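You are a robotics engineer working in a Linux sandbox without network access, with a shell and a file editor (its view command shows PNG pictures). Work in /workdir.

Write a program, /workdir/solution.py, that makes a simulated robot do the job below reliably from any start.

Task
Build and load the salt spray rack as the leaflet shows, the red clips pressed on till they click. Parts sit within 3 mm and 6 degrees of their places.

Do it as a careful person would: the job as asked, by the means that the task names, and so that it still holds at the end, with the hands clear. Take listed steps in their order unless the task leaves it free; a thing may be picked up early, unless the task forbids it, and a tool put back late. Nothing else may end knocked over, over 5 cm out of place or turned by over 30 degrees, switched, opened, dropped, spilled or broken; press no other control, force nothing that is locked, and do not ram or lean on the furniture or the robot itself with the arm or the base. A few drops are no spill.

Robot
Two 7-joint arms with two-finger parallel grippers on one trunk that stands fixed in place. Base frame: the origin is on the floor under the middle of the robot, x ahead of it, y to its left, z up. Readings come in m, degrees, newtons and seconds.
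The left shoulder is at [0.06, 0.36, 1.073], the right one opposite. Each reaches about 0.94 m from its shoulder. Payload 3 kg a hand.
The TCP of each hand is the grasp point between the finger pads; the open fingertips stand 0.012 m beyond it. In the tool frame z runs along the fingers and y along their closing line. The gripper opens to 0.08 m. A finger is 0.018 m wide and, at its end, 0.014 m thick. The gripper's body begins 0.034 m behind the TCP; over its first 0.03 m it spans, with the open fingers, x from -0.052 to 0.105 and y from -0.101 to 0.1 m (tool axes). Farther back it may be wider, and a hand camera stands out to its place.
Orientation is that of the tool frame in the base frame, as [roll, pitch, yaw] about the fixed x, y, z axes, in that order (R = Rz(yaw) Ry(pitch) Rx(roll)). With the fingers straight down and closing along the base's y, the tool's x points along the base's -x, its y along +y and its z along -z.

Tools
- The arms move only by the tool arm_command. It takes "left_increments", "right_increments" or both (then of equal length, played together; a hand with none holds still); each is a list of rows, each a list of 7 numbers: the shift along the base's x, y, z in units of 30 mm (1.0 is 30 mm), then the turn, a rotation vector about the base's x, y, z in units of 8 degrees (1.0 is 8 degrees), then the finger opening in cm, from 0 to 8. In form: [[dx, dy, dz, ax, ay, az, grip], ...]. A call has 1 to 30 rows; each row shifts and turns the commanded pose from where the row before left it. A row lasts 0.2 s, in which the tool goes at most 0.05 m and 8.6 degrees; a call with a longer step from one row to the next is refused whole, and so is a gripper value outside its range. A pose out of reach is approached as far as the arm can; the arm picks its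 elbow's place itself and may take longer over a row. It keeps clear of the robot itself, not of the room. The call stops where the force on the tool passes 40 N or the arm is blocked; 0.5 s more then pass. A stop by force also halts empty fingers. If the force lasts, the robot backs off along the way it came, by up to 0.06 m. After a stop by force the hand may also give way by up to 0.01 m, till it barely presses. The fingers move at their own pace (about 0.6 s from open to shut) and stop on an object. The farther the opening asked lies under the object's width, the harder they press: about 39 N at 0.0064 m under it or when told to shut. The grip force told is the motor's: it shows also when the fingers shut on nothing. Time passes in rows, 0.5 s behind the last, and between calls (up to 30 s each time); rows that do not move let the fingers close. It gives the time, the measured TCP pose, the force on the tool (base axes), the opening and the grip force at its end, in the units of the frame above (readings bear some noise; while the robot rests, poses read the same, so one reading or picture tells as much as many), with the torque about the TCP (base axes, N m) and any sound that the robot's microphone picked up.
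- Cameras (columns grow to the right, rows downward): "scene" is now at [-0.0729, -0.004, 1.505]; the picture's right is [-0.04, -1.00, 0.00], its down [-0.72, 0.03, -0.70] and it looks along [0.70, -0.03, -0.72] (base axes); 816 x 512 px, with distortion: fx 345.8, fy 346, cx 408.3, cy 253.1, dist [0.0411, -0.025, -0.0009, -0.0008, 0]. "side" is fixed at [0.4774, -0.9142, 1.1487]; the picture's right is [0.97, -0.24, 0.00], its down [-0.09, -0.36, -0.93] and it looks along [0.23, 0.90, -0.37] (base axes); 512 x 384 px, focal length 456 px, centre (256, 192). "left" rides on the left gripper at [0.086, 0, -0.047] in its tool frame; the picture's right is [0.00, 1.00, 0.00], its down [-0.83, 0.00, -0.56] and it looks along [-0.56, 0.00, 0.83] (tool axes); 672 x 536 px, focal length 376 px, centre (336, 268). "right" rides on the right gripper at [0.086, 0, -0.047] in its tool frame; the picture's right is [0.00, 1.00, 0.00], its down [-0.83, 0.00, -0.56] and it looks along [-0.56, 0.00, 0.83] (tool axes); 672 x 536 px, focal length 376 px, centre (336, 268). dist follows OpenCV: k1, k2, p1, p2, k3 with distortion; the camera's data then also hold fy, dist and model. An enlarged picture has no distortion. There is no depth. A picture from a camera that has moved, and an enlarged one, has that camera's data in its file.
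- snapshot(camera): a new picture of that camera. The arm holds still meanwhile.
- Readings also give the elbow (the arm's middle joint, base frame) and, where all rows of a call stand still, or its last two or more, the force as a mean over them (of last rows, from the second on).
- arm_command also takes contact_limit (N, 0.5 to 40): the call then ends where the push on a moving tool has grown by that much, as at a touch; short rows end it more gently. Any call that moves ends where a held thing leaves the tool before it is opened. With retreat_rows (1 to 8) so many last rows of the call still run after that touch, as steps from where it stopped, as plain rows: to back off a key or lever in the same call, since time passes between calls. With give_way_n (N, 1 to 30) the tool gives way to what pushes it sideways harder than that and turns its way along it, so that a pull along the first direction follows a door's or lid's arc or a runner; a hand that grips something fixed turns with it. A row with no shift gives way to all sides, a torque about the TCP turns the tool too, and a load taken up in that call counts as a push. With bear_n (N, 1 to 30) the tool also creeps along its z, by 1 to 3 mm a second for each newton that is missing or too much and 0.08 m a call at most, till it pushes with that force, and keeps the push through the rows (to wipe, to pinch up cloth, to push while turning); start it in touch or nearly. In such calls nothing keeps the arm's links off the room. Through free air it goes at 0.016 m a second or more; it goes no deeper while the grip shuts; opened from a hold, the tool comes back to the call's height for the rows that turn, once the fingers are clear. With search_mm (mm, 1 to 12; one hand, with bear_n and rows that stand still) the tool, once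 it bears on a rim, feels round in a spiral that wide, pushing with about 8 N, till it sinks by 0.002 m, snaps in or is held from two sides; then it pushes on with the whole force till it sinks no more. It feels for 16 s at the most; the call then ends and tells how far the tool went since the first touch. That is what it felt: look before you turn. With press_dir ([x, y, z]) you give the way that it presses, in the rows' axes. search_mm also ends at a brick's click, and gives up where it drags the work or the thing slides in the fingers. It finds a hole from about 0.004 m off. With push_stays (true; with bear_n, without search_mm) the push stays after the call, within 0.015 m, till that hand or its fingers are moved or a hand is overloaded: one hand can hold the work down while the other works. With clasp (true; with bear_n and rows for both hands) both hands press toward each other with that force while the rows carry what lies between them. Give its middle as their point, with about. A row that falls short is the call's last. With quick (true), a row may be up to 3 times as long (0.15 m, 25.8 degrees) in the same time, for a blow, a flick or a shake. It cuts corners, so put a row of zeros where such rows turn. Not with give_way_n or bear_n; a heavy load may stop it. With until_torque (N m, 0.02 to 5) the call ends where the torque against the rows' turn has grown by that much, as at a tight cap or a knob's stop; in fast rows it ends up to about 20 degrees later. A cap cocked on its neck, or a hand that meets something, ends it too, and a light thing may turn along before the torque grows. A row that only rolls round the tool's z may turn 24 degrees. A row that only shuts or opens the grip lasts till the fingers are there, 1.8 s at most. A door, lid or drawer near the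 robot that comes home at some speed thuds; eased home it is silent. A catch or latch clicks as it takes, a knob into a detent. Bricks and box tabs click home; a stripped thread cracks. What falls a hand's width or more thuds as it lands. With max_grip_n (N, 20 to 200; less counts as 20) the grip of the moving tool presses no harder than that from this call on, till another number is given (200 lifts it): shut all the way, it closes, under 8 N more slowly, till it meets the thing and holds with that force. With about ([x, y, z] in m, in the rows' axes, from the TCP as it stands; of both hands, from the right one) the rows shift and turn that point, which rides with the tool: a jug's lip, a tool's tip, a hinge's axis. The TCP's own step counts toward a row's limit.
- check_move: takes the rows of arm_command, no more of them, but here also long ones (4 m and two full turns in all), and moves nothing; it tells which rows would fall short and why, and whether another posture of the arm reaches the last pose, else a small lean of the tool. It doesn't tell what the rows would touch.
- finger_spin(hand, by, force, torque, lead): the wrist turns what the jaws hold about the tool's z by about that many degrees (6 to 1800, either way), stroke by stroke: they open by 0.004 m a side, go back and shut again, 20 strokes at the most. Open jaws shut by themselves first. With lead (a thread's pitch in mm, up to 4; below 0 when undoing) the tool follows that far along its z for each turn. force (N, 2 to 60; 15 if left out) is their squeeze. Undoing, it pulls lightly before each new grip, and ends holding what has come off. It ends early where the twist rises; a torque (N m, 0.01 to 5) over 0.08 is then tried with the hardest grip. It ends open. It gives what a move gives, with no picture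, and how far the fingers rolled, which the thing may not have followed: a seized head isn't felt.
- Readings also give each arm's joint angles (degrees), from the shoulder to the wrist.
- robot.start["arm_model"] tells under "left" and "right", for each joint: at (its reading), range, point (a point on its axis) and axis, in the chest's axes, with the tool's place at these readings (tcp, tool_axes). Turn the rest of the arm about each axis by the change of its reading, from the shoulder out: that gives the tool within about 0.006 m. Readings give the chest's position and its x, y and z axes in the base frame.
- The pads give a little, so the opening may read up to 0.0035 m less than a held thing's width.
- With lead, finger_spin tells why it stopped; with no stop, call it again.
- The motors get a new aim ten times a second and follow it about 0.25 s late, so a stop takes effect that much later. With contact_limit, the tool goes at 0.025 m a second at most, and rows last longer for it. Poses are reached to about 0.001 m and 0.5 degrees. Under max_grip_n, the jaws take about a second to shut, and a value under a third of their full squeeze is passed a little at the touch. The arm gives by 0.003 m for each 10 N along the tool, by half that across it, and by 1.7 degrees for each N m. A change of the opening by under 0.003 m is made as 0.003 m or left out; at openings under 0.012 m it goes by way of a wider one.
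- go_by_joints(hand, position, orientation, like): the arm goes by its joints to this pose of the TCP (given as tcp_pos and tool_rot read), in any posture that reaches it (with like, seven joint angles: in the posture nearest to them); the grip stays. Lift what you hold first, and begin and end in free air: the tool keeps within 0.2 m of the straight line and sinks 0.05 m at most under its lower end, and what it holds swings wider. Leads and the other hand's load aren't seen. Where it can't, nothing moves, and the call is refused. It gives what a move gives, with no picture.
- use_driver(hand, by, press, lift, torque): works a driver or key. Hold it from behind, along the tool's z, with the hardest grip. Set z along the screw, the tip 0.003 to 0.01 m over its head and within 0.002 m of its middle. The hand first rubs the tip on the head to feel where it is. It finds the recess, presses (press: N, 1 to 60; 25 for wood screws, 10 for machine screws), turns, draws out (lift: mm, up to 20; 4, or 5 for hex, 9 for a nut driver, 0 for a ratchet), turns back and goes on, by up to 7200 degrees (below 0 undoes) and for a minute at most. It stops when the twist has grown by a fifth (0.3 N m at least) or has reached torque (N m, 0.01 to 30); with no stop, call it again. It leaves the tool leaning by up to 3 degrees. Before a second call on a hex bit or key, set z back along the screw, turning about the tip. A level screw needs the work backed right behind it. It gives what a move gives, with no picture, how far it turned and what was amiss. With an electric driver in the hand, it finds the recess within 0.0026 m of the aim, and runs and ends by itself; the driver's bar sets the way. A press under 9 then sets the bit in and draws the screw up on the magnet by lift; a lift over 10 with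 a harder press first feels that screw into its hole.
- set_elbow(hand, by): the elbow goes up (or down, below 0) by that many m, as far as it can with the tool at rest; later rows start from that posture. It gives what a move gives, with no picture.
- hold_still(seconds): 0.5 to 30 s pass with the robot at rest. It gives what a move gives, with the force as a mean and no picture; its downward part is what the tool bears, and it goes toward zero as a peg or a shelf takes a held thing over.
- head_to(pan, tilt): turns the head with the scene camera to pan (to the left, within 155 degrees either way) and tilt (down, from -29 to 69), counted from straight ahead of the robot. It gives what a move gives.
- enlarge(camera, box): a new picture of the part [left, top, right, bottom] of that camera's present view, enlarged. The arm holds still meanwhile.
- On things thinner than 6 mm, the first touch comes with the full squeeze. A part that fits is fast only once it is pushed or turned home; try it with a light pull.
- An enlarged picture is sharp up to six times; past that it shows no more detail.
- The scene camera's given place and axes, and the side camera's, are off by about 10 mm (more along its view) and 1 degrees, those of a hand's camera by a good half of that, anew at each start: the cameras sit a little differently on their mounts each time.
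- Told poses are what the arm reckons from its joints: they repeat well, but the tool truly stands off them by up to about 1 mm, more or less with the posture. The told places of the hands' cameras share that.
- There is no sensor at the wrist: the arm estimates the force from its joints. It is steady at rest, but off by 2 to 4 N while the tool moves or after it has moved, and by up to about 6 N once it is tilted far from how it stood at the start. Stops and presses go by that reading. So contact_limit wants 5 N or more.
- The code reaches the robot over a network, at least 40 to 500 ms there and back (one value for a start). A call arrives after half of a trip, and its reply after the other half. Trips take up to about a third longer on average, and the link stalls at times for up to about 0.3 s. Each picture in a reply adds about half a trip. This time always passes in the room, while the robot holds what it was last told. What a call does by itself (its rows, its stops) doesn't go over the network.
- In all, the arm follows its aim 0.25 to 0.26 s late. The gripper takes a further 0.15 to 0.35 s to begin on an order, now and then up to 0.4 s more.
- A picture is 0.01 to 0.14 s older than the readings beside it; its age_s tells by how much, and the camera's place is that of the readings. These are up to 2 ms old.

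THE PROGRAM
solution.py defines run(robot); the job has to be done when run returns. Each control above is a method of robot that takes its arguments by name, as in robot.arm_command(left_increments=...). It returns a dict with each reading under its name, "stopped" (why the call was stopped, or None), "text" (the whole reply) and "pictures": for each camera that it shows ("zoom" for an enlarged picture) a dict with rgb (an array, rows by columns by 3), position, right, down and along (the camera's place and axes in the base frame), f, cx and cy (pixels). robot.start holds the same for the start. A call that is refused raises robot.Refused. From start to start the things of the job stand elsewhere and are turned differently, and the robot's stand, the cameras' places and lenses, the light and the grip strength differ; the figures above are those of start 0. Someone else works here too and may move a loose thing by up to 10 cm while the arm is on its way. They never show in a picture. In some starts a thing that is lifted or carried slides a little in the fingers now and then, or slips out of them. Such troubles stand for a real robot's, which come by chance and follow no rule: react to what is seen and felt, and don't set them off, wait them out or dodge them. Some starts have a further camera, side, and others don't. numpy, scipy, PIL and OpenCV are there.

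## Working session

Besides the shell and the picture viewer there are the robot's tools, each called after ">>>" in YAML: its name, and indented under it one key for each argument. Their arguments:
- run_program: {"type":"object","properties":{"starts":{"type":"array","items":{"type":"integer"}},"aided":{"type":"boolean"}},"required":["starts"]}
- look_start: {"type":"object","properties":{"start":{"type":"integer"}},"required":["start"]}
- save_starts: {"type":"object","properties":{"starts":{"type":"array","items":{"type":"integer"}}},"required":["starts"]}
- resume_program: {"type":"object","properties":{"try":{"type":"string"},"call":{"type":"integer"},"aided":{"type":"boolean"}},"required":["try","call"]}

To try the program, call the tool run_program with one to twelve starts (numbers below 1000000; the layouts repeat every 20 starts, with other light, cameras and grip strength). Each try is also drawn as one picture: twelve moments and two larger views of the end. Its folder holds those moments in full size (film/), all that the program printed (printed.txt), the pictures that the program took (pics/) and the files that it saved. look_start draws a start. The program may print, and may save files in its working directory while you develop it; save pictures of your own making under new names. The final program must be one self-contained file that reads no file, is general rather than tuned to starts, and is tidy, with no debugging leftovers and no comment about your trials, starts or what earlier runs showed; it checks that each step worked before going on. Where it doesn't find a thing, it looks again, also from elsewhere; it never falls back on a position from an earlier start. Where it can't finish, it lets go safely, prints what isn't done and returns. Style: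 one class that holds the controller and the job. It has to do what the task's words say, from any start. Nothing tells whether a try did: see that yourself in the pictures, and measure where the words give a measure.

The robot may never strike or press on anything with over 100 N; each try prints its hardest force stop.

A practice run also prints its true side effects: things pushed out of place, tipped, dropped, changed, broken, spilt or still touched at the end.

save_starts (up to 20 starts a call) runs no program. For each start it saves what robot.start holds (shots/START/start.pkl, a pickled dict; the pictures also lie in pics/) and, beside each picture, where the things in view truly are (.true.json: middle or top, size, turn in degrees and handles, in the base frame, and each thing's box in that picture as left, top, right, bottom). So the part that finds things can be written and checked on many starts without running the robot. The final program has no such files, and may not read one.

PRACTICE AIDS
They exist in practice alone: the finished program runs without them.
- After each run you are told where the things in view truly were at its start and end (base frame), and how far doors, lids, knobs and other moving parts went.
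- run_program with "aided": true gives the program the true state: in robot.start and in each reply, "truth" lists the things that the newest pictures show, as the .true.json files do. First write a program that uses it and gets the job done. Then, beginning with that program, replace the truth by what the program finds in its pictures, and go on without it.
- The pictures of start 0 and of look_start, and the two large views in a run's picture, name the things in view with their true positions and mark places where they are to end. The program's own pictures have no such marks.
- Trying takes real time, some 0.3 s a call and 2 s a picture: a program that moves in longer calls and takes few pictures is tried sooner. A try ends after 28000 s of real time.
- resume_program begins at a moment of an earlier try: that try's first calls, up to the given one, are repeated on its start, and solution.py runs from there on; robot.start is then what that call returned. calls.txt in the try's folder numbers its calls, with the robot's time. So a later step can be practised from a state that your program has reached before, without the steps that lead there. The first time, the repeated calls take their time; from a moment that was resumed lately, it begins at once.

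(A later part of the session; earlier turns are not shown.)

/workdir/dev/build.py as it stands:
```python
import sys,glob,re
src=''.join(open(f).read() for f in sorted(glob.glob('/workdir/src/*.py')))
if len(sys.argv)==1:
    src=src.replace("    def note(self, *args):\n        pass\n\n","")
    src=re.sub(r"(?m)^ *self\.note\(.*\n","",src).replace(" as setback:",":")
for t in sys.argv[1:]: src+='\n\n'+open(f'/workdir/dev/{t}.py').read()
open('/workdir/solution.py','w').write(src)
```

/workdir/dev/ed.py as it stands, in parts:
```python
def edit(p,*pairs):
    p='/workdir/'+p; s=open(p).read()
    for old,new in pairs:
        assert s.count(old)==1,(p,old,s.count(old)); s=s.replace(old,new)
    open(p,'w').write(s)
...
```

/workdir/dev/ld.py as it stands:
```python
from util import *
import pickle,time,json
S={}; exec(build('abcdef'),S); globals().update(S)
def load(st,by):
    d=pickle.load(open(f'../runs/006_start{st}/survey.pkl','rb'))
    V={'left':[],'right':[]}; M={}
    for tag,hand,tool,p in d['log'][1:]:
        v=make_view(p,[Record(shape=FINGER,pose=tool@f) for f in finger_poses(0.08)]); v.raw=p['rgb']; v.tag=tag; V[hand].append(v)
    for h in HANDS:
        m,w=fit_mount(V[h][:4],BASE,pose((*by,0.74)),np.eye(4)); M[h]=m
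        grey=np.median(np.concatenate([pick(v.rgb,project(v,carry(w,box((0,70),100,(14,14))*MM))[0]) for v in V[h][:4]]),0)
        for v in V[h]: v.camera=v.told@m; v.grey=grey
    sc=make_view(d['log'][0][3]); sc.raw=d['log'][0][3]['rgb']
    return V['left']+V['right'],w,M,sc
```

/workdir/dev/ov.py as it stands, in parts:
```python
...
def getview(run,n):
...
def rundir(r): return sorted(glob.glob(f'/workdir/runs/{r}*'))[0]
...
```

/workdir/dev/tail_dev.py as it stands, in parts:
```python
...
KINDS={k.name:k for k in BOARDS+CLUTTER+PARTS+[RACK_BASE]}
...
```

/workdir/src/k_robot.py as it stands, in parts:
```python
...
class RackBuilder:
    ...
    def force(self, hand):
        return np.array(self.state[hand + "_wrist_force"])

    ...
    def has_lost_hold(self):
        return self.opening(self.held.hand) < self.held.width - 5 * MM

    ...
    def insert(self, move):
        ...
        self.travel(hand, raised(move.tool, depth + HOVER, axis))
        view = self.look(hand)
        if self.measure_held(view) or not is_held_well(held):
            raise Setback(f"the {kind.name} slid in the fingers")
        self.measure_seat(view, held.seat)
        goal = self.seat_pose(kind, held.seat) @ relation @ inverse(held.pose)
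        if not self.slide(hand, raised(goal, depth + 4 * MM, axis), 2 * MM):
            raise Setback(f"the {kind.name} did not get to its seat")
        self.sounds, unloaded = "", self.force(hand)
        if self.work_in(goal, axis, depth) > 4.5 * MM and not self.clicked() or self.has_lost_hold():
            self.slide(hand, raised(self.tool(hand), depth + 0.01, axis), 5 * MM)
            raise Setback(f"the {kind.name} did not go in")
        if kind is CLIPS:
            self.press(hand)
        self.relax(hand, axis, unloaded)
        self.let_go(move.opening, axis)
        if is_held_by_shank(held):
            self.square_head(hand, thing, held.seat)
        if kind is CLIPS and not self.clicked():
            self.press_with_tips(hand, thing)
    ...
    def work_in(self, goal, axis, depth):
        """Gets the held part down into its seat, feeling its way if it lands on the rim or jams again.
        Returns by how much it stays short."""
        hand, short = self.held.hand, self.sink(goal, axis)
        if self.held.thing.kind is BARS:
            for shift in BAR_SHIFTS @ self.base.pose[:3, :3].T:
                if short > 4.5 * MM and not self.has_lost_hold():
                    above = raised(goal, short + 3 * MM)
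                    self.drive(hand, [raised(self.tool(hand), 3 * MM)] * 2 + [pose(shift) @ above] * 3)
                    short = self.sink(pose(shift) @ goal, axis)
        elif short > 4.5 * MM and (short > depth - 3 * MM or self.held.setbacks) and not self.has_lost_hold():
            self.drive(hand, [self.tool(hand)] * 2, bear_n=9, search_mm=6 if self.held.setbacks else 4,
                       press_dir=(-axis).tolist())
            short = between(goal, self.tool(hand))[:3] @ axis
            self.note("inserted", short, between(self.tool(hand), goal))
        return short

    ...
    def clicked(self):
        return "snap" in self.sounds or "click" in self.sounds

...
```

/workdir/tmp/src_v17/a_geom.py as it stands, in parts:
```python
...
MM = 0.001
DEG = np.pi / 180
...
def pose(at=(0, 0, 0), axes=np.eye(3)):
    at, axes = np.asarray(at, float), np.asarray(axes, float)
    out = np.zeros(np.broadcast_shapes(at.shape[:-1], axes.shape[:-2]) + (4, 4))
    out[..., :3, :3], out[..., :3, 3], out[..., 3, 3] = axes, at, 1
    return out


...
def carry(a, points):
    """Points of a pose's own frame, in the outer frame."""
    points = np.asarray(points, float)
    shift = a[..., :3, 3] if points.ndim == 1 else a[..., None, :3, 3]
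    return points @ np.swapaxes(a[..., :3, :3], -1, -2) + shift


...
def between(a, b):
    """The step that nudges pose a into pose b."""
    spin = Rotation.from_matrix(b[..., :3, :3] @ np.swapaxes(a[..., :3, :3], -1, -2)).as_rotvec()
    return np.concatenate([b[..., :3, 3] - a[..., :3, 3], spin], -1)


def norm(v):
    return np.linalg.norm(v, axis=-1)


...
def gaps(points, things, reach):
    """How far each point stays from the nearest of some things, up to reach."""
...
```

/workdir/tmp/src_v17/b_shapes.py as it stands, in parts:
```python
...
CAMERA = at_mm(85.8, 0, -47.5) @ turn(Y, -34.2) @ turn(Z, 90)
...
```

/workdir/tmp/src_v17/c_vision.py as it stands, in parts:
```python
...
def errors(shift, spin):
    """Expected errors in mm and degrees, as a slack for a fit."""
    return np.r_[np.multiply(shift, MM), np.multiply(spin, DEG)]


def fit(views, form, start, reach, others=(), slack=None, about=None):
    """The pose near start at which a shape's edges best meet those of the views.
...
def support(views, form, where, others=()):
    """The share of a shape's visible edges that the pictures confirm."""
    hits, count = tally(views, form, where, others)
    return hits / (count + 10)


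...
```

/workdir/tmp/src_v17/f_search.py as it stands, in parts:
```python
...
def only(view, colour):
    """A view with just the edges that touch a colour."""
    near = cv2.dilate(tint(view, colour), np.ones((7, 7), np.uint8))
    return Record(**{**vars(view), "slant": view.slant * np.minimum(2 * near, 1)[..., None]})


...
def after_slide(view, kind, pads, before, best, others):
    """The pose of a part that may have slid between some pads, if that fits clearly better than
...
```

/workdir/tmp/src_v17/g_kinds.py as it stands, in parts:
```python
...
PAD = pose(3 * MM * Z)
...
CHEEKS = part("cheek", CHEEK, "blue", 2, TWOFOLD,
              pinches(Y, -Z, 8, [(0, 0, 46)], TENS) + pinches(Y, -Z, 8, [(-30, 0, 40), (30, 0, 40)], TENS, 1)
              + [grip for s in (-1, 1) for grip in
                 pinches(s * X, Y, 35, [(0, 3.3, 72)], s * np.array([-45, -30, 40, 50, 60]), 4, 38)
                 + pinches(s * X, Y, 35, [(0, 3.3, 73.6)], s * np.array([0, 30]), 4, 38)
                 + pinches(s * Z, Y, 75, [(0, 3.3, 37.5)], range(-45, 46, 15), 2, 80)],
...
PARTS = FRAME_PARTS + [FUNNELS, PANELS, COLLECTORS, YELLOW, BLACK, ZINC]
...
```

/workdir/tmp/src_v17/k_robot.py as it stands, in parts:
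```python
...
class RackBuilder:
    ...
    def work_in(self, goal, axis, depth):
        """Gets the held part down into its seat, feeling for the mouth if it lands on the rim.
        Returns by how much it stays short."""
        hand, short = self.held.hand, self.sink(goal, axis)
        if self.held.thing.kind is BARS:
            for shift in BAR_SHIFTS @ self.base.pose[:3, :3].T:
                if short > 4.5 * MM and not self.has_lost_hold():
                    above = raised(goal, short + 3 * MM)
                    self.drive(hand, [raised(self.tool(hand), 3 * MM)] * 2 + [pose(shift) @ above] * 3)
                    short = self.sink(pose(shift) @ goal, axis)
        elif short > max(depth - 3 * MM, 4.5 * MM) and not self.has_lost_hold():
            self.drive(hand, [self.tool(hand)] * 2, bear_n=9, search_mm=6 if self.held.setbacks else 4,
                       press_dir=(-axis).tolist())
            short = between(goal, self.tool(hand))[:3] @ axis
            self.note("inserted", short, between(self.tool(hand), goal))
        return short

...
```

View /workdir/tmp/a.png

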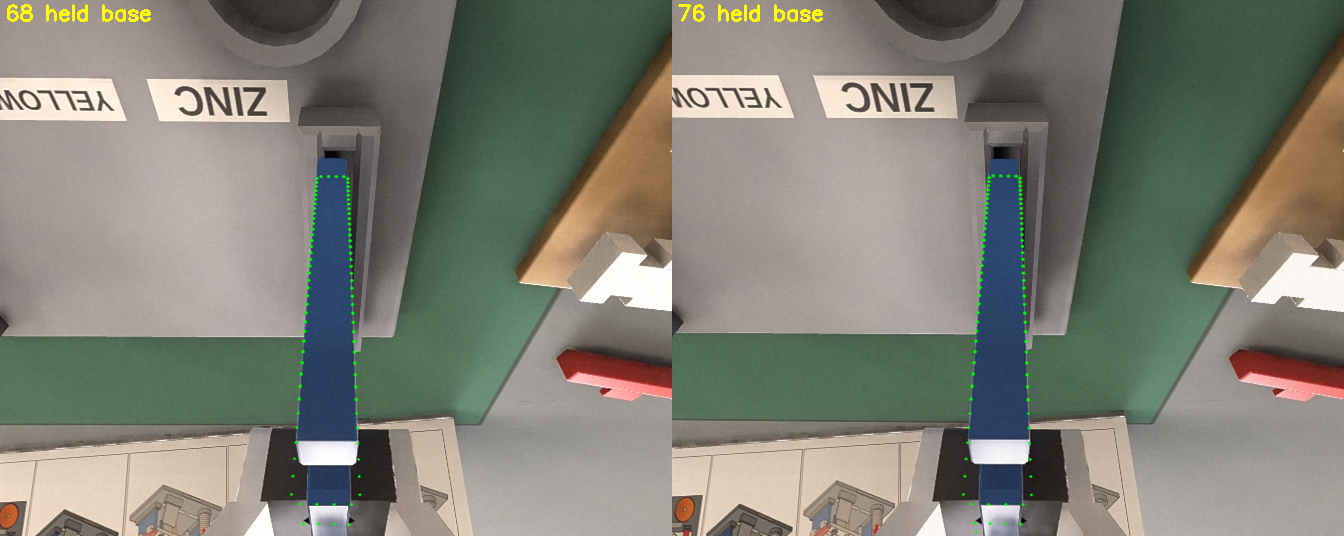

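```bash
cd /workdir/dev; export OMP_NUM_THREADS=1; grep -n "def after_slide" -A22 ../src/*.py; grep -n "def merit" -A14 ../src/*.py; sed -n 1,40p ck.py; grep -n "def getview" -A25 ov.py ck.py ld.py | head -50
```

```text
../src/f_search.py:150:def after_slide(view, kind, pads, before, best, others):
../src/f_search.py-151-    """The pose of a part that may have slid between some pads, if that fits clearly better than
../src/f_search.py-152-    the best one so far. A slide along the line of sight hardly shows, so it takes more to be
../src/f_search.py-153-    believed, above all where no vivid colour tells the part's edges from the fingers'."""
../src/f_search.py-154-    clear, doubt = (only(view, kind.colour), 10) if kind.colour in VIVID else (view, 35)
../src/f_search.py-155-    slips = [pose(a * d * MM) for a in (X, Z) for d in (-6, 6, -13, 13)] + list(turn(Y, [0, -10, 10, -25, 25]))
../src/f_search.py-156-    starts = [pads @ slip @ inverse(pads) @ before for slip in slips] + [before @ other for other in kind.lookalikes]
../src/f_search.py-157-    slid = np.array([fit([clear], kind.shape, start, 5 * MM, others, errors((2, 0.3, 2), (1, 6, 1)), pads)[0]
../src/f_search.py-158-                     for start in starts])
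../src/f_search.py-159-    shares = np.array([[support([v], kind.shape, where, others) for v in (view, clear)] for where in (best, *slid)])
../src/f_search.py-160-    shifts = carry(slid @ inverse(before), pads[:3, 3]) - pads[:3, 3]
../src/f_search.py-161-    unseen = np.abs(shifts @ unit(pads[:3, 3] - view.camera[:3, 3]))
../src/f_search.py-162-    credits = shares[1:].mean(1) - doubt * np.maximum(unseen - 2 * MM, 0)
../src/f_search.py-163-    return slid[credits.argmax()] if credits.max() > max(shares[0].mean() + 0.1, 0.62) else best
../src/f_search.py-164-
../src/f_search.py-165-
../src/f_search.py-166-def settled(kind, where, heights):
../src/f_search.py-167-    """A part's pose, put exactly flat on the ground under it if it nearly lies so."""
../src/f_search.py-168-    flat = levelled(kind, where)
../src/f_search.py-169-    points = carry(flat, kind.shape.edges.at)
../src/f_search.py-170-    flat[2, 3] -= headroom(heights, points[points[:, 2] < points[:, 2].min() + 0.5 * MM])
../src/f_search.py-171-    return flat if distance(kind.shape, flat, where) < 2.5 * MM else where
../src/c_vision.py:159:def merit(views, form, where, others):
../src/c_vision.py-160-    """How much of the pictures a pose explains. Of two well supported poses, the one that hides
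../src/c_vision.py-161-    edges which are there to be seen has less."""
../src/c_vision.py-162-    hits, count = tally(views, form, where, others)
../src/c_vision.py-163-    return hits - 0.4 * count
../src/c_vision.py-164-
../src/c_vision.py-165-
../src/c_vision.py-166-def adjust(views, things, reaches, pad_views=()):
../src/c_vision.py-167-    """Moves some level things, the cameras on their mounts and each single view a little, and tunes the
../src/c_vision.py-168-    focal lengths, till the things' edges meet those of the views and the pads' edges those of the pad views."""
../src/c_vision.py-169-    pads = Record(shape=OPEN_PADS, pose=np.eye(4))
../src/c_vision.py-170-    pairs = [(v, t, [o for o in things if o is not t]) for v, t in product(views, things)
../src/c_vision.py-171-             if norm(v.told[:3, 3] - t.pose[:3, 3]) < 0.6] + [(v, pads, []) for v in pad_views]
../src/c_vision.py-172-    unknowns = {id(t): (t, t.pose, (0.05, 0.05, 0.7 * MM, 1e-4, 1e-4, 0.3)) for t in things}
../src/c_vision.py-173-    for view in views:
from p1 import *
from ov import rundir, KINDS, getview
SEATS=[s for step in STEPS for _,s in step]
def fromck(r,n=None):
    run=rundir(r); n=n or max(int(os.path.basename(f)[2:-4]) for f in glob.glob(run+'/ck*.pkl'))
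    d=pickle.load(open(f'{run}/ck{n}.pkl','rb')); b=RackBuilder(Fake(d['start0']))
    b.things=[Record(kind=KINDS[k],shape=KINDS[k].shape,pose=p,seat=None if i is None else SEATS[i]) for k,p,i in d['things']]; b.base=b.things[0]; b.bench=d['bench']
    b.lenses={h:Record(**{'zoom':0.0,'mount':CAMERA,**l}) for h,l in d['lenses'].items()}; b.search=lambda kind:None
    return b
def why(b,t,hand,top=5):
    k=t.kind; room=b.room(t); arm=b.arms[hand]
    tools,costs=ways(k,k.grips,k.gives,t.pose[2,:3])
    lean=np.arccos(np.clip(-(t.pose@tools)[...,2,2],-1,1))/DEG
    tw,gi,gr=np.nonzero(lean<68); T=tools[tw,gi,gr]; s0=' %s %s at %s up %s: lean ok %d'%(hand,k.name,np.round(t.pose[:3,3],3),np.round(t.pose[2,:3],2),len(T))
    if not len(T): print(s0); return
    j,s=solve_arm(arm,t.pose@T); ok=np.isfinite(s); s0+=' reach ok %d'%ok.sum()
    tw,gi,gr,T,s,j=tw[ok],gi[ok],gr[ok],T[ok],s[ok],j[ok]
    op=least_openings(k.shape,t.pose[:3,:3],T,k.grips.widths[gr]); ok=np.isfinite(op); print(s0,' own ok',ok.sum())
    tw,gi,gr,T,s,op,j=tw[ok],gi[ok],gr[ok],T[ok],s[ok],op[ok],j[ok]
    if not len(T): return
    nd,_=lift_needed(room,t.pose@T,op); spare=headroom(room.wide, wrist_points(arm, j))
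    for i in np.argsort(nd)[:top]: print('  need %.1f op %.0f give %s grip at %s lean %.0f strain %.1f spare %.0f'%(nd[i]*1000,op[i]*1000,k.gives[gi[i]],np.round((T[i]@PAD)[:3,3]*1000),lean[tw[i],gi[i],gr[i]],s[i],spare[i]*1000))
    o=rate_taking(arm,room,t); print('  finite',np.isfinite(o.cost).sum(),len(o.cost),np.round(np.sort(o.cost)[:5],1))
def near(b,name,xy): return min([t for t in b.things if t.kind.name==name],key=lambda t:norm(t.pose[:2,3]-xy))
def topmap(b,scale=0.9):
    H=height_map(b.things,b.bench)-b.bench; c=np.rint((b.base.pose[:2,3]-MAP_CORNER)/MM).astype(int)
    im=cv2.applyColorMap(np.clip(np.sqrt(H/0.1)*255,0,255).astype(np.uint8),cv2.COLORMAP_TURBO)[c[0]-260:c[0]+300,max(0,c[1]-680):c[1]+680][::-1,::-1]
    return cv2.resize(im,None,fx=scale,fy=scale)
ov.py:4:def getview(run,n):
ov.py-5-    while not os.path.exists(f"{run}/v{n}.pkl"): n+=1
ov.py-6-    d=pickle.load(open(f'{run}/v{n}.pkl','rb')); rgb=cv2.imread(f'{run}/v{n}.png')[...,::-1].copy()
ov.py-7-    v=make_view(dict(d['pic'],rgb=rgb),Record(**{'zoom':0.0,'mount':CAMERA,**d['lenses'][d['hand']]})); v.raw=rgb
ov.py-8-    v.fingers=[Record(shape=FINGER,pose=p) for p in d['fingers']]
ov.py-9-    things=[Record(kind=KINDS[k],shape=KINDS[k].shape,pose=p,seat=s) for k,p,s in d['things']]
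ov.py-10-    fits=[]
ov.py-11-    if os.path.exists(f'{run}/v{n}.fits'):
ov.py-12-        with open(f'{run}/v{n}.fits','rb') as f:
ov.py-13-            while True:
ov.py-14-                try: fits.append(pickle.load(f))
ov.py-15-                except EOFError: break
ov.py-16-    return v,d,things,fits
ov.py-17-def rundir(r): return sorted(glob.glob(f'/workdir/runs/{r}*'))[0]
ov.py-18-if __name__=='__main__':
ov.py-19-    run=rundir(sys.argv[1]); ims=[]
ov.py-20-    for n in sys.argv[2:]:
ov.py-21-        v,d,things,fits=getview(run,int(n))
ov.py-22-        im=draw(S,v,[(KINDS[k].shape,p) for w,k,p in fits if w!='base'] if fits else [(t.shape,t.pose) for t in things if not t.kind.fixture])
ov.py-23-        cv2.putText(im,n+' '+' '.join(w for w,_,_ in fits),(5,20),0,0.7,(0,255,255),2); ims.append(im)
ov.py-24-    tile(ims,3 if len(ims)>4 else 2,'/workdir/tmp/a.png',0.75 if len(ims)>4 else 1)
```

```bash
cd /workdir/dev; export OMP_NUM_THREADS=1; cat > t79.py <<'E'
from ck import *
for r,ns in (('048_start204',(65,68,76)),('047_start204',(47,50,65,68,76,96,99))):
  run=rundir(r)
  for n in ns:
    v,d,things,fits=getview(run,n); w,k,p=fits[0]; kind=KINDS[k]
    tool=v.fingers[0].pose; tool=pose((v.fingers[0].pose[:3,3]+v.fingers[1].pose[:3,3])/2,tool[:3,:3]); pads=tool@PAD
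    others=[t for t in things if not(t.kind is kind and t.seat is None and norm(t.pose[:2,3]-(0.631,0.29))<0.02)]
    t0=time.time(); q=after_slide(v,kind,pads,p,p,others)
    print(r,n,k,round(support([v],kind.shape,p,others),2),round(support([v],kind.shape,q,others),2),np.round(between(p,q)[:3]*1000,1),round(time.time()-t0,1))
    clear=only(v,kind.colour)
    for dz in (0,-3,-6,-9,-12):
        s=pose(Z*dz*MM)@p; f=fit([clear],kind.shape,s,2*MM,others,errors((2,0.3,2),(1,6,1)),pads)[0]
        print('   ',dz,np.round(between(p,f)[:3]*1000,1),np.round(between(p,f)[3:]/DEG,1),[round(support([u],kind.shape,f,others),2) for u in (v,clear)])
E
python t79.py
```

```text
048_start204 65 cheek 0.86 0.86 [0. 0. 0.] 0.4
    0 [ 0.4 -0.1 -0.3] [-0.  0. -0.] [np.float64(0.87), np.float64(0.84)]
    -3 [ 0.3 -0.1 -2.7] [ 0.   0.3 -0. ] [np.float64(0.86), np.float64(0.84)]
    -6 [-1.6  0.3 -8.6] [0.3 1.7 0. ] [np.float64(0.94), np.float64(0.92)]
    -9 [-1.6  0.3 -8.7] [0.3 1.7 0. ] [np.float64(0.94), np.float64(0.92)]
    -12 [  0.3  -0.  -12.2] [ 0.1  0.9 -0. ] [np.float64(0.87), np.float64(0.87)]
048_start204 68 cheek 0.85 0.85 [0. 0. 0.] 0.4
    0 [-1.   0.  -1.5] [0.  1.6 0. ] [np.float64(0.86), np.float64(0.84)]
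    -3 [-1.3  0.  -4. ] [ 0.   2.1 -0. ] [np.float64(0.86), np.float64(0.85)]
    -6 [-3.   0.  -6.9] [-0.   3.4 -0. ] [np.float64(0.93), np.float64(0.91)]
    -9 [-1.6  0.  -8.2] [-0.   1.4 -0. ] [np.float64(0.94), np.float64(0.92)]
    -12 [  0.2   0.  -12.8] [-0.   1.5  0. ] [np.float64(0.88), np.float64(0.88)]
048_start204 76 cheek 0.84 0.84 [0. 0. 0.] 0.4
    0 [-1.1 -0.  -1.6] [ 0.   1.8 -0. ] [np.float64(0.86), np.float64(0.84)]
    -3 [-1.3 -0.  -3.9] [ 0.   2.1 -0.1] [np.float64(0.86), np.float64(0.85)]
    -6 [-2.6  0.  -6.2] [ 0.   2.5 -0. ] [np.float64(0.93), np.float64(0.92)]
    -9 [-1.2  0.  -8.2] [-0.   1.3  0.1] [np.float64(0.93), np.float64(0.93)]
    -12 [  0.9   0.  -12. ] [0.1 0.5 0.1] [np.float64(0.86), np.float64(0.86)]
047_start204 47 cheek 0.9 0.9 [0. 0. 0.] 0.4
    0 [ 0.8 -0.1  0.3] [-0.1 -0.6 -0. ] [np.float64(0.9), np.float64(0.9)]
    -3 [ 0.6 -0.  -2.3] [ 0.  -0.3 -0. ] [np.float64(0.84), np.float64(0.84)]
    -6 [ 0.  0. -5.] [ 0.1  0.5 -0. ] [np.float64(0.82), np.float64(0.8)]
    -9 [-0.   0.  -7.1] [ 0.1  0.7 -0. ] [np.float64(0.79), np.float64(0.76)]
    -12 [ -1.9   0.3 -12.3] [ 0.5  3.1 -0. ] [np.float64(0.79), np.float64(0.68)]
047_start204 50 cheek 0.92 0.92 [0. 0. 0.] 0.4
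    0 [-0.3 -0.  -0.6] [0. 0. 0.] [np.float64(0.9), np.float64(0.9)]
    -3 [-1.4  0.  -2.5] [ 0.   1.1 -0. ] [np.float64(0.85), np.float64(0.85)]
    -6 [-2.6  0.  -4.6] [ 0.   2.3 -0. ] [np.float64(0.83), np.float64(0.83)]
    -9 [ 0.7 -0.1 -7.4] [-0.1 -1.4 -0. ] [np.float64(0.75), np.float64(0.73)]
    -12 [  1.8  -0.  -12.2] [-0.  -2.8 -0. ] [np.float64(0.78), np.float64(0.68)]
047_start204 65 cheek 0.85 0.85 [0. 0. 0.] 0.4
    0 [ 0.8 -0.1  0. ] [-0.  -0.2  0. ] [np.float64(0.85), np.float64(0.83)]
    -3 [ 0.3 -0.  -3.3] [0.1 0.5 0. ] [np.float64(0.88), np.float64(0.85)]
    -6 [-2.5  0.4 -7. ] [0.4 2.5 0. ] [np.float64(0.92), np.float64(0.91)]
    -9 [-1.   0.2 -8.9] [0.2 1.2 0.1] [np.float64(0.94), np.float64(0.92)]
    -12 [  0.6  -0.1 -11.4] [-0.  -0.   0.1] [np.float64(0.88), np.float64(0.88)]
047_start204 68 cheek 0.86 0.86 [0. 0. 0.] 0.4
    0 [-0.6  0.  -1.7] [0. 1. 0.] [np.float64(0.85), np.float64(0.83)]
    -3 [-1.1  0.  -4.1] [ 0.   1.6 -0. ] [np.float64(0.87), np.float64(0.85)]
    -6 [-3.2 -0.1 -6.9] [-0.   3.5 -0. ] [np.float64(0.92), np.float64(0.91)]
    -9 [-1.5 -0.1 -8.5] [-0.1  1.3 -0. ] [np.float64(0.94), np.float64(0.94)]
    -12 [  0.4  -0.1 -11.8] [-0.   0.6 -0. ] [np.float64(0.86), np.float64(0.86)]
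047_start204 76 cheek 0.85 0.85 [0. 0. 0.] 0.4
    0 [-0.2  0.  -1.3] [0.  1.1 0. ] [np.float64(0.86), np.float64(0.84)]
    -3 [-0.5  0.  -3.4] [0.  1.4 0. ] [np.float64(0.87), np.float64(0.85)]
    -6 [-1.7 -0.  -8.3] [-0.   1.6 -0. ] [np.float64(0.93), np.float64(0.92)]
    -9 [-1.8 -0.  -8.6] [-0.   2.1 -0. ] [np.float64(0.93), np.float64(0.92)]
    -12 [  0.5  -0.1 -12.4] [-0.   0.8  0. ] [np.float64(0.86), np.float64(0.85)]
047_start204 96 cheek 0.89 0.89 [0. 0. 0.] 0.4
    0 [ 0.   0.  -0.1] [0. 0. 0.] [np.float64(0.89), np.float64(0.89)]
    -3 [ 0.1  0.1 -1.2] [ 0.1  0.1 -0. ] [np.float64(0.86), np.float64(0.86)]
    -6 [-2.1  0.2 -3.3] [ 0.2  2.  -0. ] [np.float64(0.75), np.float64(0.75)]
    -9 [ 3.1 -1.4 -8.9] [-1.6 -2.7  0.5] [np.float64(0.38), np.float64(0.38)]
    -12 [  0.6  -0.2 -13.5] [-0.3 -0.7  0.1] [np.float64(0.37), np.float64(0.37)]
047_start204 99 cheek 0.89 0.89 [0. 0. 0.] 0.4
    0 [ 0.  -0.1  0. ] [-0.  0.  0.] [np.float64(0.89), np.float64(0.89)]
    -3 [-0.4  0.1 -2.7] [0.2 0.3 0.1] [np.float64(0.73), np.float64(0.73)]
    -6 [ 0.7 -0.1 -0.9] [-0.1 -0.8  0. ] [np.float64(0.88), np.float64(0.88)]
    -9 [-0.6  0.2 -9.4] [0.2 0.7 0. ] [np.float64(0.43), np.float64(0.43)]
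    -12 [ -1.1   0.6 -13.4] [0.7 0.8 0.2] [np.float64(0.4), np.float64(0.4)]
```

```bash
cd /workdir/dev; export OMP_NUM_THREADS=1; python - <<'E'
from ed import edit
edit('src/k_robot.py',('''        elif short > 4.5 * MM and (short > depth - 3 * MM or self.held.setbacks) and not self.has_lost_hold():''',
'''        elif short > max(depth - 3 * MM, 4.5 * MM) and not self.has_lost_hold():'''),
('''feeling its way if it lands on the rim or jams again.''','''feeling for the mouth if it lands on the rim.'''),
('''        self.sounds, unloaded = "", self.force(hand)
        if self.work_in(goal, axis, depth) > 4.5 * MM and not self.clicked() or self.has_lost_hold():
''','''        self.sounds, unloaded = "", self.force(hand)
        leeway = max(depth - 5 * MM, 4.5 * MM) if kind is CHEEKS else 4.5 * MM  # A cheek can slide down unseen.
        if self.work_in(goal, axis, depth) > leeway and not self.clicked() or self.has_lost_hold():
'''))
E
cd ..; python dev/build.py tail_dev; cd dev; python ov.py 047_start204 111 115 126
```

```text
(no output)
```

View /workdir/tmp/a.png

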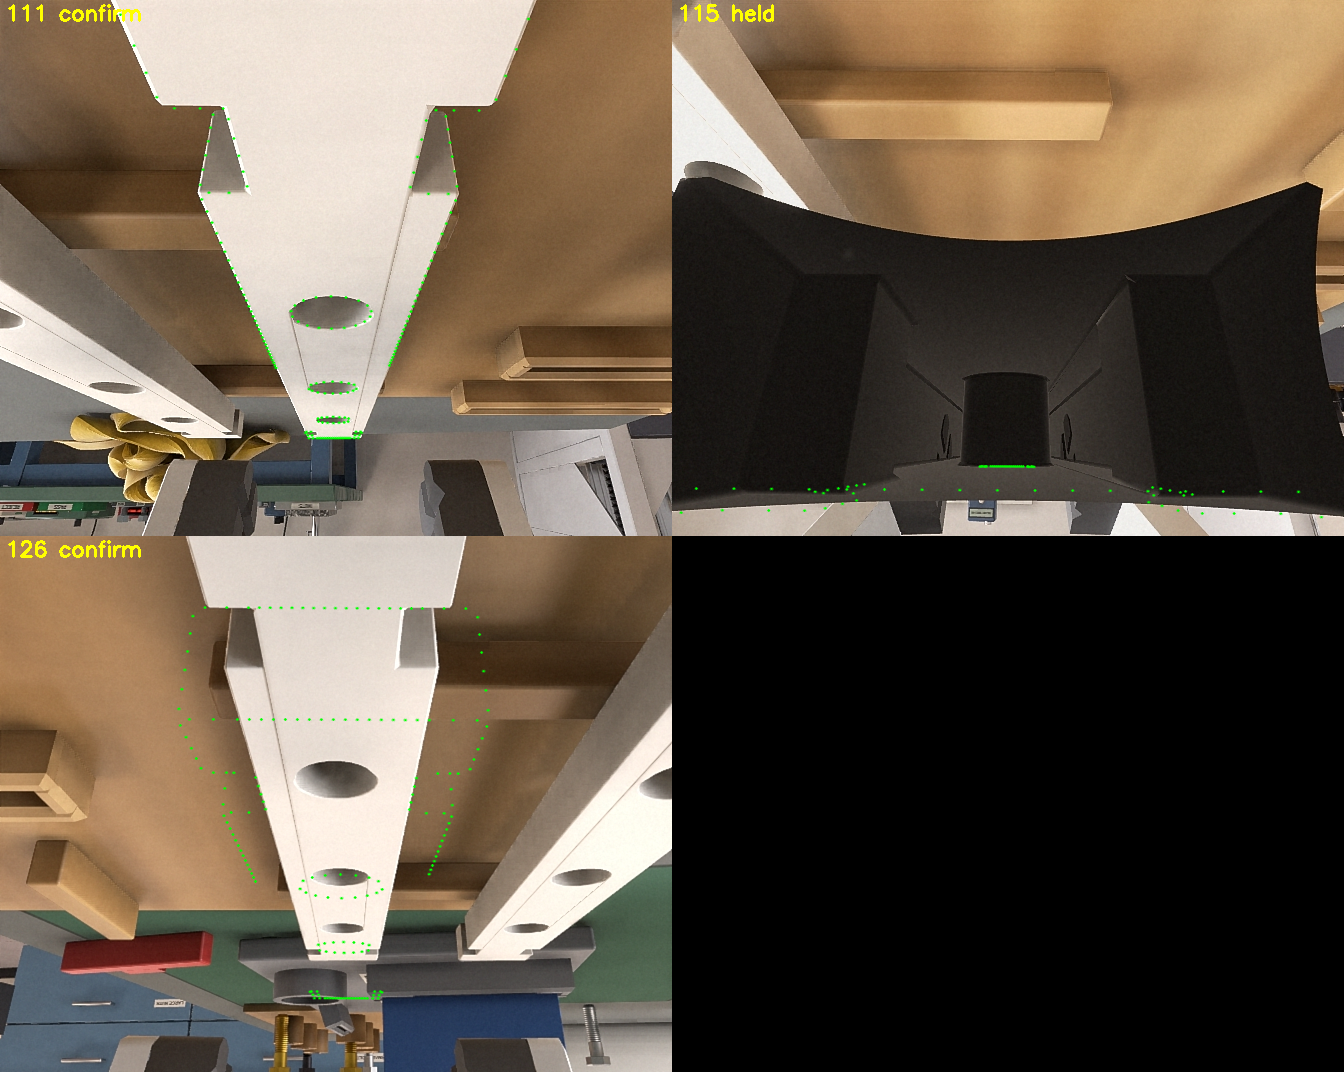

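>>> resume_program:
  try: "047_start204"
  call: 55

```text
start 204: the program ran to its end; ended at 186 s after 20 calls; force stops 0; side effects: none; picture: runs/049_start204/film.png
truly, at the start (base frame, m): rack cheek middle [0.631, 0.29, 0.785], turned -98.0 degrees; hanger bar middle [0.728, 0.19, 0.764], turned -98.0 degrees; rack cheek middle [0.622, 0.226, 0.785], turned -98.0 degrees; hanger bar middle [0.785, 0.182, 0.764], turned -98.0 degrees; zinc sample bolt middle [0.89, -0.312, 0.766], turned 45.0 degrees; zinc sample bolt middle [0.659, -0.496, 0.766], turned 158.0 degrees; passivated sample bolt middle [0.603, -0.27, 0.774], turned 52.0 degrees; passivated sample bolt middle [0.665, -0.29, 0.774], turned -90.0 degrees; oxide sample bolt middle [0.721, -0.324, 0.774], turned -53.0 degrees; oxide sample bolt middle [0.579, -0.508, 0.766], turned 15.0 degrees; fog collector middle [0.729, -0.256, 0.778], turned 80.0 degrees; fog funnel middle [0.735, -0.558, 0.771], turned -131.0 degrees; reference panel middle [0.735, -0.428, 0.783], turned -90.0 degrees; locking clip middle [0.878, 0.159, 0.748], turned 165.0 degrees; locking clip middle [0.592, 0.01, 0.748], turned 99.0 degrees; specimen board middle [0.7, -0.36, 0.756], turned -90.0 degrees
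truly, at the end (base frame, m): rack cheek middle [0.768, -0.015, 0.791], turned -90.0 degrees; hanger bar middle [0.728, 0.19, 0.764], turned -98.0 degrees; rack cheek middle [0.768, -0.185, 0.791], turned 90.0 degrees; hanger bar middle [0.785, 0.182, 0.764], turned -98.0 degrees; zinc sample bolt middle [0.89, -0.312, 0.766], turned 45.0 degrees; zinc sample bolt middle [0.659, -0.496, 0.766], turned 158.0 degrees; passivated sample bolt middle [0.603, -0.27, 0.774], turned 52.0 degrees; passivated sample bolt middle [0.665, -0.29, 0.774], turned -90.0 degrees; oxide sample bolt middle [0.721, -0.324, 0.774], turned -53.0 degrees; oxide sample bolt middle [0.579, -0.508, 0.766], turned 15.0 degrees; fog collector middle [0.729, -0.256, 0.778], turned 80.0 degrees; fog funnel middle [0.735, -0.558, 0.771], turned -131.0 degrees; reference panel middle [0.735, -0.428, 0.783], turned -90.0 degrees; locking clip middle [0.878, 0.159, 0.748], turned 165.0 degrees; locking clip middle [0.592, 0.01, 0.748], turned 99.0 degrees; specimen board middle [0.7, -0.36, 0.756], turned -90.0 degrees
STUCK stop
seated 2 of 15, calls 75, sim 186 s, real 51 s
```

```bash
cd /workdir/dev; export OMP_NUM_THREADS=1; sed -n 1,58p ../src/g_kinds.py; cat > t80.py <<'E'
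from ck import *
for k in PARTS:
    eye=carry(k.grips.tools,CAMERA[:3,3]).reshape(-1,3)
    g=np.array([gaps(e[None],[Record(shape=k.shape,pose=np.eye(4))],0.2)[0] for e in eye])
    for i in np.argsort(g)[:14]:
        if g[i]<0.04: print(k.name,i,round(g[i]*1000),np.round((k.grips.tools[i]@PAD)[:3,3]*1000),np.round(k.grips.tools[i][:3,2],2),round(k.grips.costs[i],1))
E
python t80.py
```

```text
# ---------------------------------------------------------------------------------------------
# Kinds of things: how they look, how they can lie, how they can be held, and where they belong
# ---------------------------------------------------------------------------------------------

PAD = pose(3 * MM * Z)
UPRIGHT = np.eye(4)[None]
GENTLE_GRIP, FULL_GRIP = 20, 200
HEAD_WIDTH = 18


def pinches(closing, toward, width, spots, leans, cost=0, opening=np.inf):
    """Grips that close along one axis of a part and come from another, leaning by some degrees.
    The pads' foremost corner gets to one of the spots. Each is a tool pose, a width, a cost and,
    where only one will do, an opening."""
    square = pose(axes=np.array([np.cross(closing, toward), closing, toward]).T)
    return [(pose((np.array(spot) - toward * 9 * (np.cos(lean * DEG) + abs(np.sin(lean * DEG)))) * MM)
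             @ square @ turn(Y, lean) @ inverse(PAD), width * MM, cost, opening * MM)
            for spot in spots for lean in leans]


def askew(grips, height, angle, cost):
    """Some grips across a rim at a height, with the closing line out of the rim's plane."""
    return [(at_mm(0, 0, height) @ turn(X, side * angle) @ at_mm(0, 0, -height) @ tool, width, cost, opening)
            for tool, width, _, opening in grips for side in (-1, 1)]


def half_turns(height):
    return np.r_[UPRIGHT, at_mm(0, 0, height / 2) @ turn(np.eye(3), 180) @ at_mm(0, 0, -height / 2)]


def fixture(name, form, colour, sure, blocks_view=True):
    """A thing that stays where it is. sure: the likeness from which on a find is not in doubt."""
    return Record(name=name, shape=form, colour=colour, count=1, rests=UPRIGHT, fixture=True, sure=sure,
                  blocks_view=blocks_view)


def part(name, form, colour, count, twins, grips, rests, depth, host=None, drop=1.5, squeeze=FULL_GRIP,
         gives=(0,), lookalikes=(), perches=()):
    """twins: the turns that leave it looking the same. rests: the ways it can lie, each with the
    cost of putting it down so. depth: how far it goes into its seat. host: the kind of part that
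    the seat is in. drop: how far it may slide down there by itself. squeeze: the hardest grip it
    takes. gives: by how many degrees the closing line may slope, as the part yields to the grip.
    lookalikes: poses that it is easily mistaken for. perches: poses in which it can hang over its seat."""
    tools, widths, costs, openings = map(np.array, zip(*grips))
    return Record(name=name, shape=form, colour=colour, count=count, fixture=False, blocks_view=True,
                  twins=twins, grips=Record(tools=tools, widths=widths, costs=costs, openings=openings),
                  rests=np.array([r for r, _ in rests]), rest_costs=[c for _, c in rests],
                  depth=depth * MM, host=host, drop=drop * MM, squeeze=squeeze,
                  gives=np.array(gives), lookalikes=lookalikes, perches=perches)


def bolt(finish, colour):
    on_shank = [grip for x, y, _ in np.swapaxes(turn(Z, range(0, 60, 10))[:, :3, :3], 1, 2)
                for grip in pinches(y, x, 11.8, [4.5 * x + 29 * Z], range(-60, 61, 10), 2)]
    return part(finish + " bolt", BOLT, colour, 2, turn(Z, np.arange(0, 360, 60)),
                pinches(Y, -Z, HEAD_WIDTH, [(0, 0, 42)], range(-50, 51, 5)) + on_shank,
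cheek 26 12 [30.  0. 52.] [ 0.87  0.   -0.5 ] 1
cheek 31 18 [30.  0. 50.] [ 0.17  0.   -0.98] 1
cheek 27 19 [30.  0. 53.] [ 0.77  0.   -0.64] 1
cheek 42 22 [ 0. -9. 72.] [0.   0.64 0.77] 4
cheek 30 23 [30.  0. 52.] [ 0.34  0.   -0.94] 1
cheek 28 23 [30.  0. 53.] [ 0.64  0.   -0.77] 1
cheek 32 25 [30.  0. 49.] [ 0.  0. -1.] 1
cheek 29 25 [30.  0. 52.] [ 0.5   0.   -0.87] 1
cheek 45 26 [ 0. -9. 74.] [0.   0.87 0.5 ] 4
cheek 41 26 [ 0. -9. 72.] [0.   0.77 0.64] 4
cheek 43 36 [ 0. -9. 72.] [0.   0.5  0.87] 4
bar 1 2 [ 0.  0. 14.] [ 0.   -0.64 -0.77] 0.0
bar 12 2 [  0. -25.  14.] [ 0.   -0.64 -0.77] 0.3
bar 56 2 [  0. -68.  14.] [ 0.   -0.64 -0.77] 2.3
bar 34 2 [  0. -45.  14.] [ 0.   -0.64 -0.77] 1.0
bar 78 2 [  0. -94.  14.] [ 0.   -0.64 -0.77] 12.4
bar 35 3 [  0. -45.  14.] [ 0.   -0.5  -0.87] 1.0
bar 13 3 [  0. -25.  14.] [ 0.   -0.5  -0.87] 0.3
bar 57 3 [  0. -68.  14.] [ 0.   -0.5  -0.87] 2.3
bar 79 3 [  0. -94.  14.] [ 0.   -0.5  -0.87] 12.4
bar 2 3 [ 0.  0. 14.] [ 0.   -0.5  -0.87] 0.0
bar 0 19 [ 0.  0. 14.] [ 0.   -0.77 -0.64] 0.0
bar 11 19 [  0. -25.  14.] [ 0.   -0.77 -0.64] 0.3
bar 22 19 [ 0. 25. 14.] [ 0.   -0.77 -0.64] 0.3
bar 77 19 [  0. -94.  14.] [ 0.   -0.77 -0.64] 12.4
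clip 60 24 [-27.   0.   6.] [-0.77  0.    0.64] 0.0
clip 47 24 [27.  0. 23.] [ 0.77  0.   -0.64] 5.0
clip 118 24 [27. -6. 14.] [0.77 0.64 0.  ] 0.0
clip 157 24 [-27.  -6.  14.] [-0.77  0.64  0.  ] 0.0
clip 144 24 [ 27. -12.  14.] [0.77 0.64 0.  ] 2.0
clip 183 24 [-27. -12.  14.] [-0.77  0.64  0.  ] 2.0
clip 121 28 [27. -5. 14.] [0.34 0.94 0.  ] 0.0
clip 63 28 [-27.   0.   7.] [-0.34  0.    0.94] 0.0
clip 147 28 [ 27. -11.  14.] [0.34 0.94 0.  ] 2.0
clip 50 28 [27.  0. 22.] [ 0.34  0.   -0.94] 5.0
clip 186 28 [-27. -11.  14.] [-0.34  0.94  0.  ] 2.0
clip 160 28 [-27.  -5.  14.] [-0.34  0.94  0.  ] 0.0
clip 119 28 [27. -6. 14.] [0.64 0.77 0.  ] 0.0
clip 158 28 [-27.  -6.  14.] [-0.64  0.77  0.  ] 0.0
funnel 34 37 [-3. -0. 57.] [ 0.87 -0.21  0.45] 6
funnel 33 37 [-3.  0. 57.] [0.87 0.21 0.45] 6
funnel 31 38 [-4.  0. 57.] [0.77 0.27 0.58] 6
funnel 32 38 [-4. -0. 57.] [ 0.77 -0.27  0.58] 6
funnel 3 39 [ 0.  0. 54.] [0.98 0.   0.17] 0
collector 4 40 [ 0.  0. 46.] [ 1.  0. -0.] 0
```

```bash
cd /workdir/dev; export OMP_NUM_THREADS=1; grep -n "def gaps" -A14 ../src/*.py; python - <<'E'
from ed import edit
edit('src/g_kinds.py',('''    tools, widths, costs, openings = map(np.array, zip(*grips))
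''','''    tools, widths, costs, openings = map(np.array, zip(*(grip for grip in grips if not blinds(form, grip[0]))))
'''),('''def part(name,''','''def blinds(form, tool):
    """Whether a shape is right before the lens of the hand that holds it."""
    return gaps(carry(tool, CAMERA[:3, 3]), [Record(shape=form, pose=np.eye(4))], 0.02) < 0.01


def part(name,'''))
E
cd ..; python dev/build.py tail_dev; cd dev; time python t80.py | grep bar | head -3; python -c "
from ck import *
print([(k.name,len(k.grips.tools)) for k in PARTS])"; echo '{}' > ../tmp/cfg.json; cp -r ../src ../tmp/src_v18
```

```text
../src/a_geom.py:176:def gaps(points, things, reach):
../src/a_geom.py-177-    """How far each point stays from the nearest of some things, up to reach."""
../src/a_geom.py-178-    flat = points.reshape(-1, 3)
../src/a_geom.py-179-    out = np.full(len(flat), reach)
../src/a_geom.py-180-    for thing in things:
../src/a_geom.py-181-        ends = carry(thing.pose, thing.shape.corners)
../src/a_geom.py-182-        near = np.flatnonzero(((flat > ends.min(0) - reach) & (flat < ends.max(0) + reach)).all(1))
../src/a_geom.py-183-        if len(near):
../src/a_geom.py-184-            local = carry(inverse(thing.pose), flat[near])
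../src/a_geom.py-185-            out[near] = np.minimum(out[near], depth_outside(thing.shape.pieces, local, reach))
../src/a_geom.py-186-    return out.reshape(points.shape[:-1])
../src/a_geom.py-187-
../src/a_geom.py-188-
../src/a_geom.py-189-def hidden(points, eye, things, grow):
../src/a_geom.py-190-    """Which points have one of the things, grown a little, between them and the eye."""
bar 0 19 [ 0.  0. 14.] [ 0.   -0.77 -0.64] 0.0
bar 9 19 [  0. -25.  14.] [ 0.   -0.77 -0.64] 0.3
bar 29 19 [  0. -45.  14.] [ 0.   -0.77 -0.64] 1.0
[('cheek', 67), ('bar', 89), ('clip', 208), ('funnel', 66), ('panel', 31), ('collector', 27), ('yellow bolt', 99), ('black bolt', 99), ('zinc bolt', 99)]
real	0m0.819s
user	0m0.729s
sys	0m0.069s
```

```bash
cd /workdir; python dev/build.py; python dev/lint.py; wc -l solution.py; grep -n "note\|open(\|pickle\|truth" solution.py; head -30 solution.py; tail -25 solution.py; cp solution.py tmp/final_v18.py
```

```text
long []
2251 solution.py
"""Builds and loads the salt spray rack as its leaflet shows.

Every part is known by its shape. The hand cameras find each part and measure its pose by fitting
the shape's edges to the pictures. A planner picks the hand and the grip that can take the part
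from where it lies to its place; where no single grip can, it puts the part down in between.
"""
from contextlib import suppress
from itertools import chain, islice, product
from types import SimpleNamespace as Record

import cv2
import numpy as np
from scipy import ndimage
from scipy.optimize import linear_sum_assignment
from scipy.spatial import ConvexHull
from scipy.spatial.transform import Rotation

MM = 0.001
DEG = np.pi / 180
X, Y, Z = np.eye(3)
HANDS = ("left", "right")
RANDOM = np.random.default_rng(0)


# ---------------------------------------------------------------------------------------------
# Poses: 4 x 4 matrices, single or stacked
# ---------------------------------------------------------------------------------------------

def pose(at=(0, 0, 0), axes=np.eye(3)):
    at, axes = np.asarray(at, float), np.asarray(axes, float)

    def finish(self):
        """Puts down what is still held, and takes the hands away."""
        with suppress(Setback, self.robot.Refused):
            if self.held:
                self.put_back()
        for hand in sorted(HANDS, key=lambda hand: hand != self.working):
            with suppress(Setback, self.robot.Refused):
                self.withdraw(hand)

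    def report(self):
        undone = [kind.name for step in STEPS for kind, _ in self.open_seats(step)]
        print("Not in place: " + ", ".join(undone) if undone else "All parts are in place.")
        for trouble in self.troubles:
            print("Trouble:", trouble)


def run(robot):
    builder = RackBuilder(robot)
    try:
        builder.build()
    except Exception as trouble:
        builder.troubles.append(f"{type(trouble).__name__}: {trouble}")
    builder.finish()
    builder.report()
```

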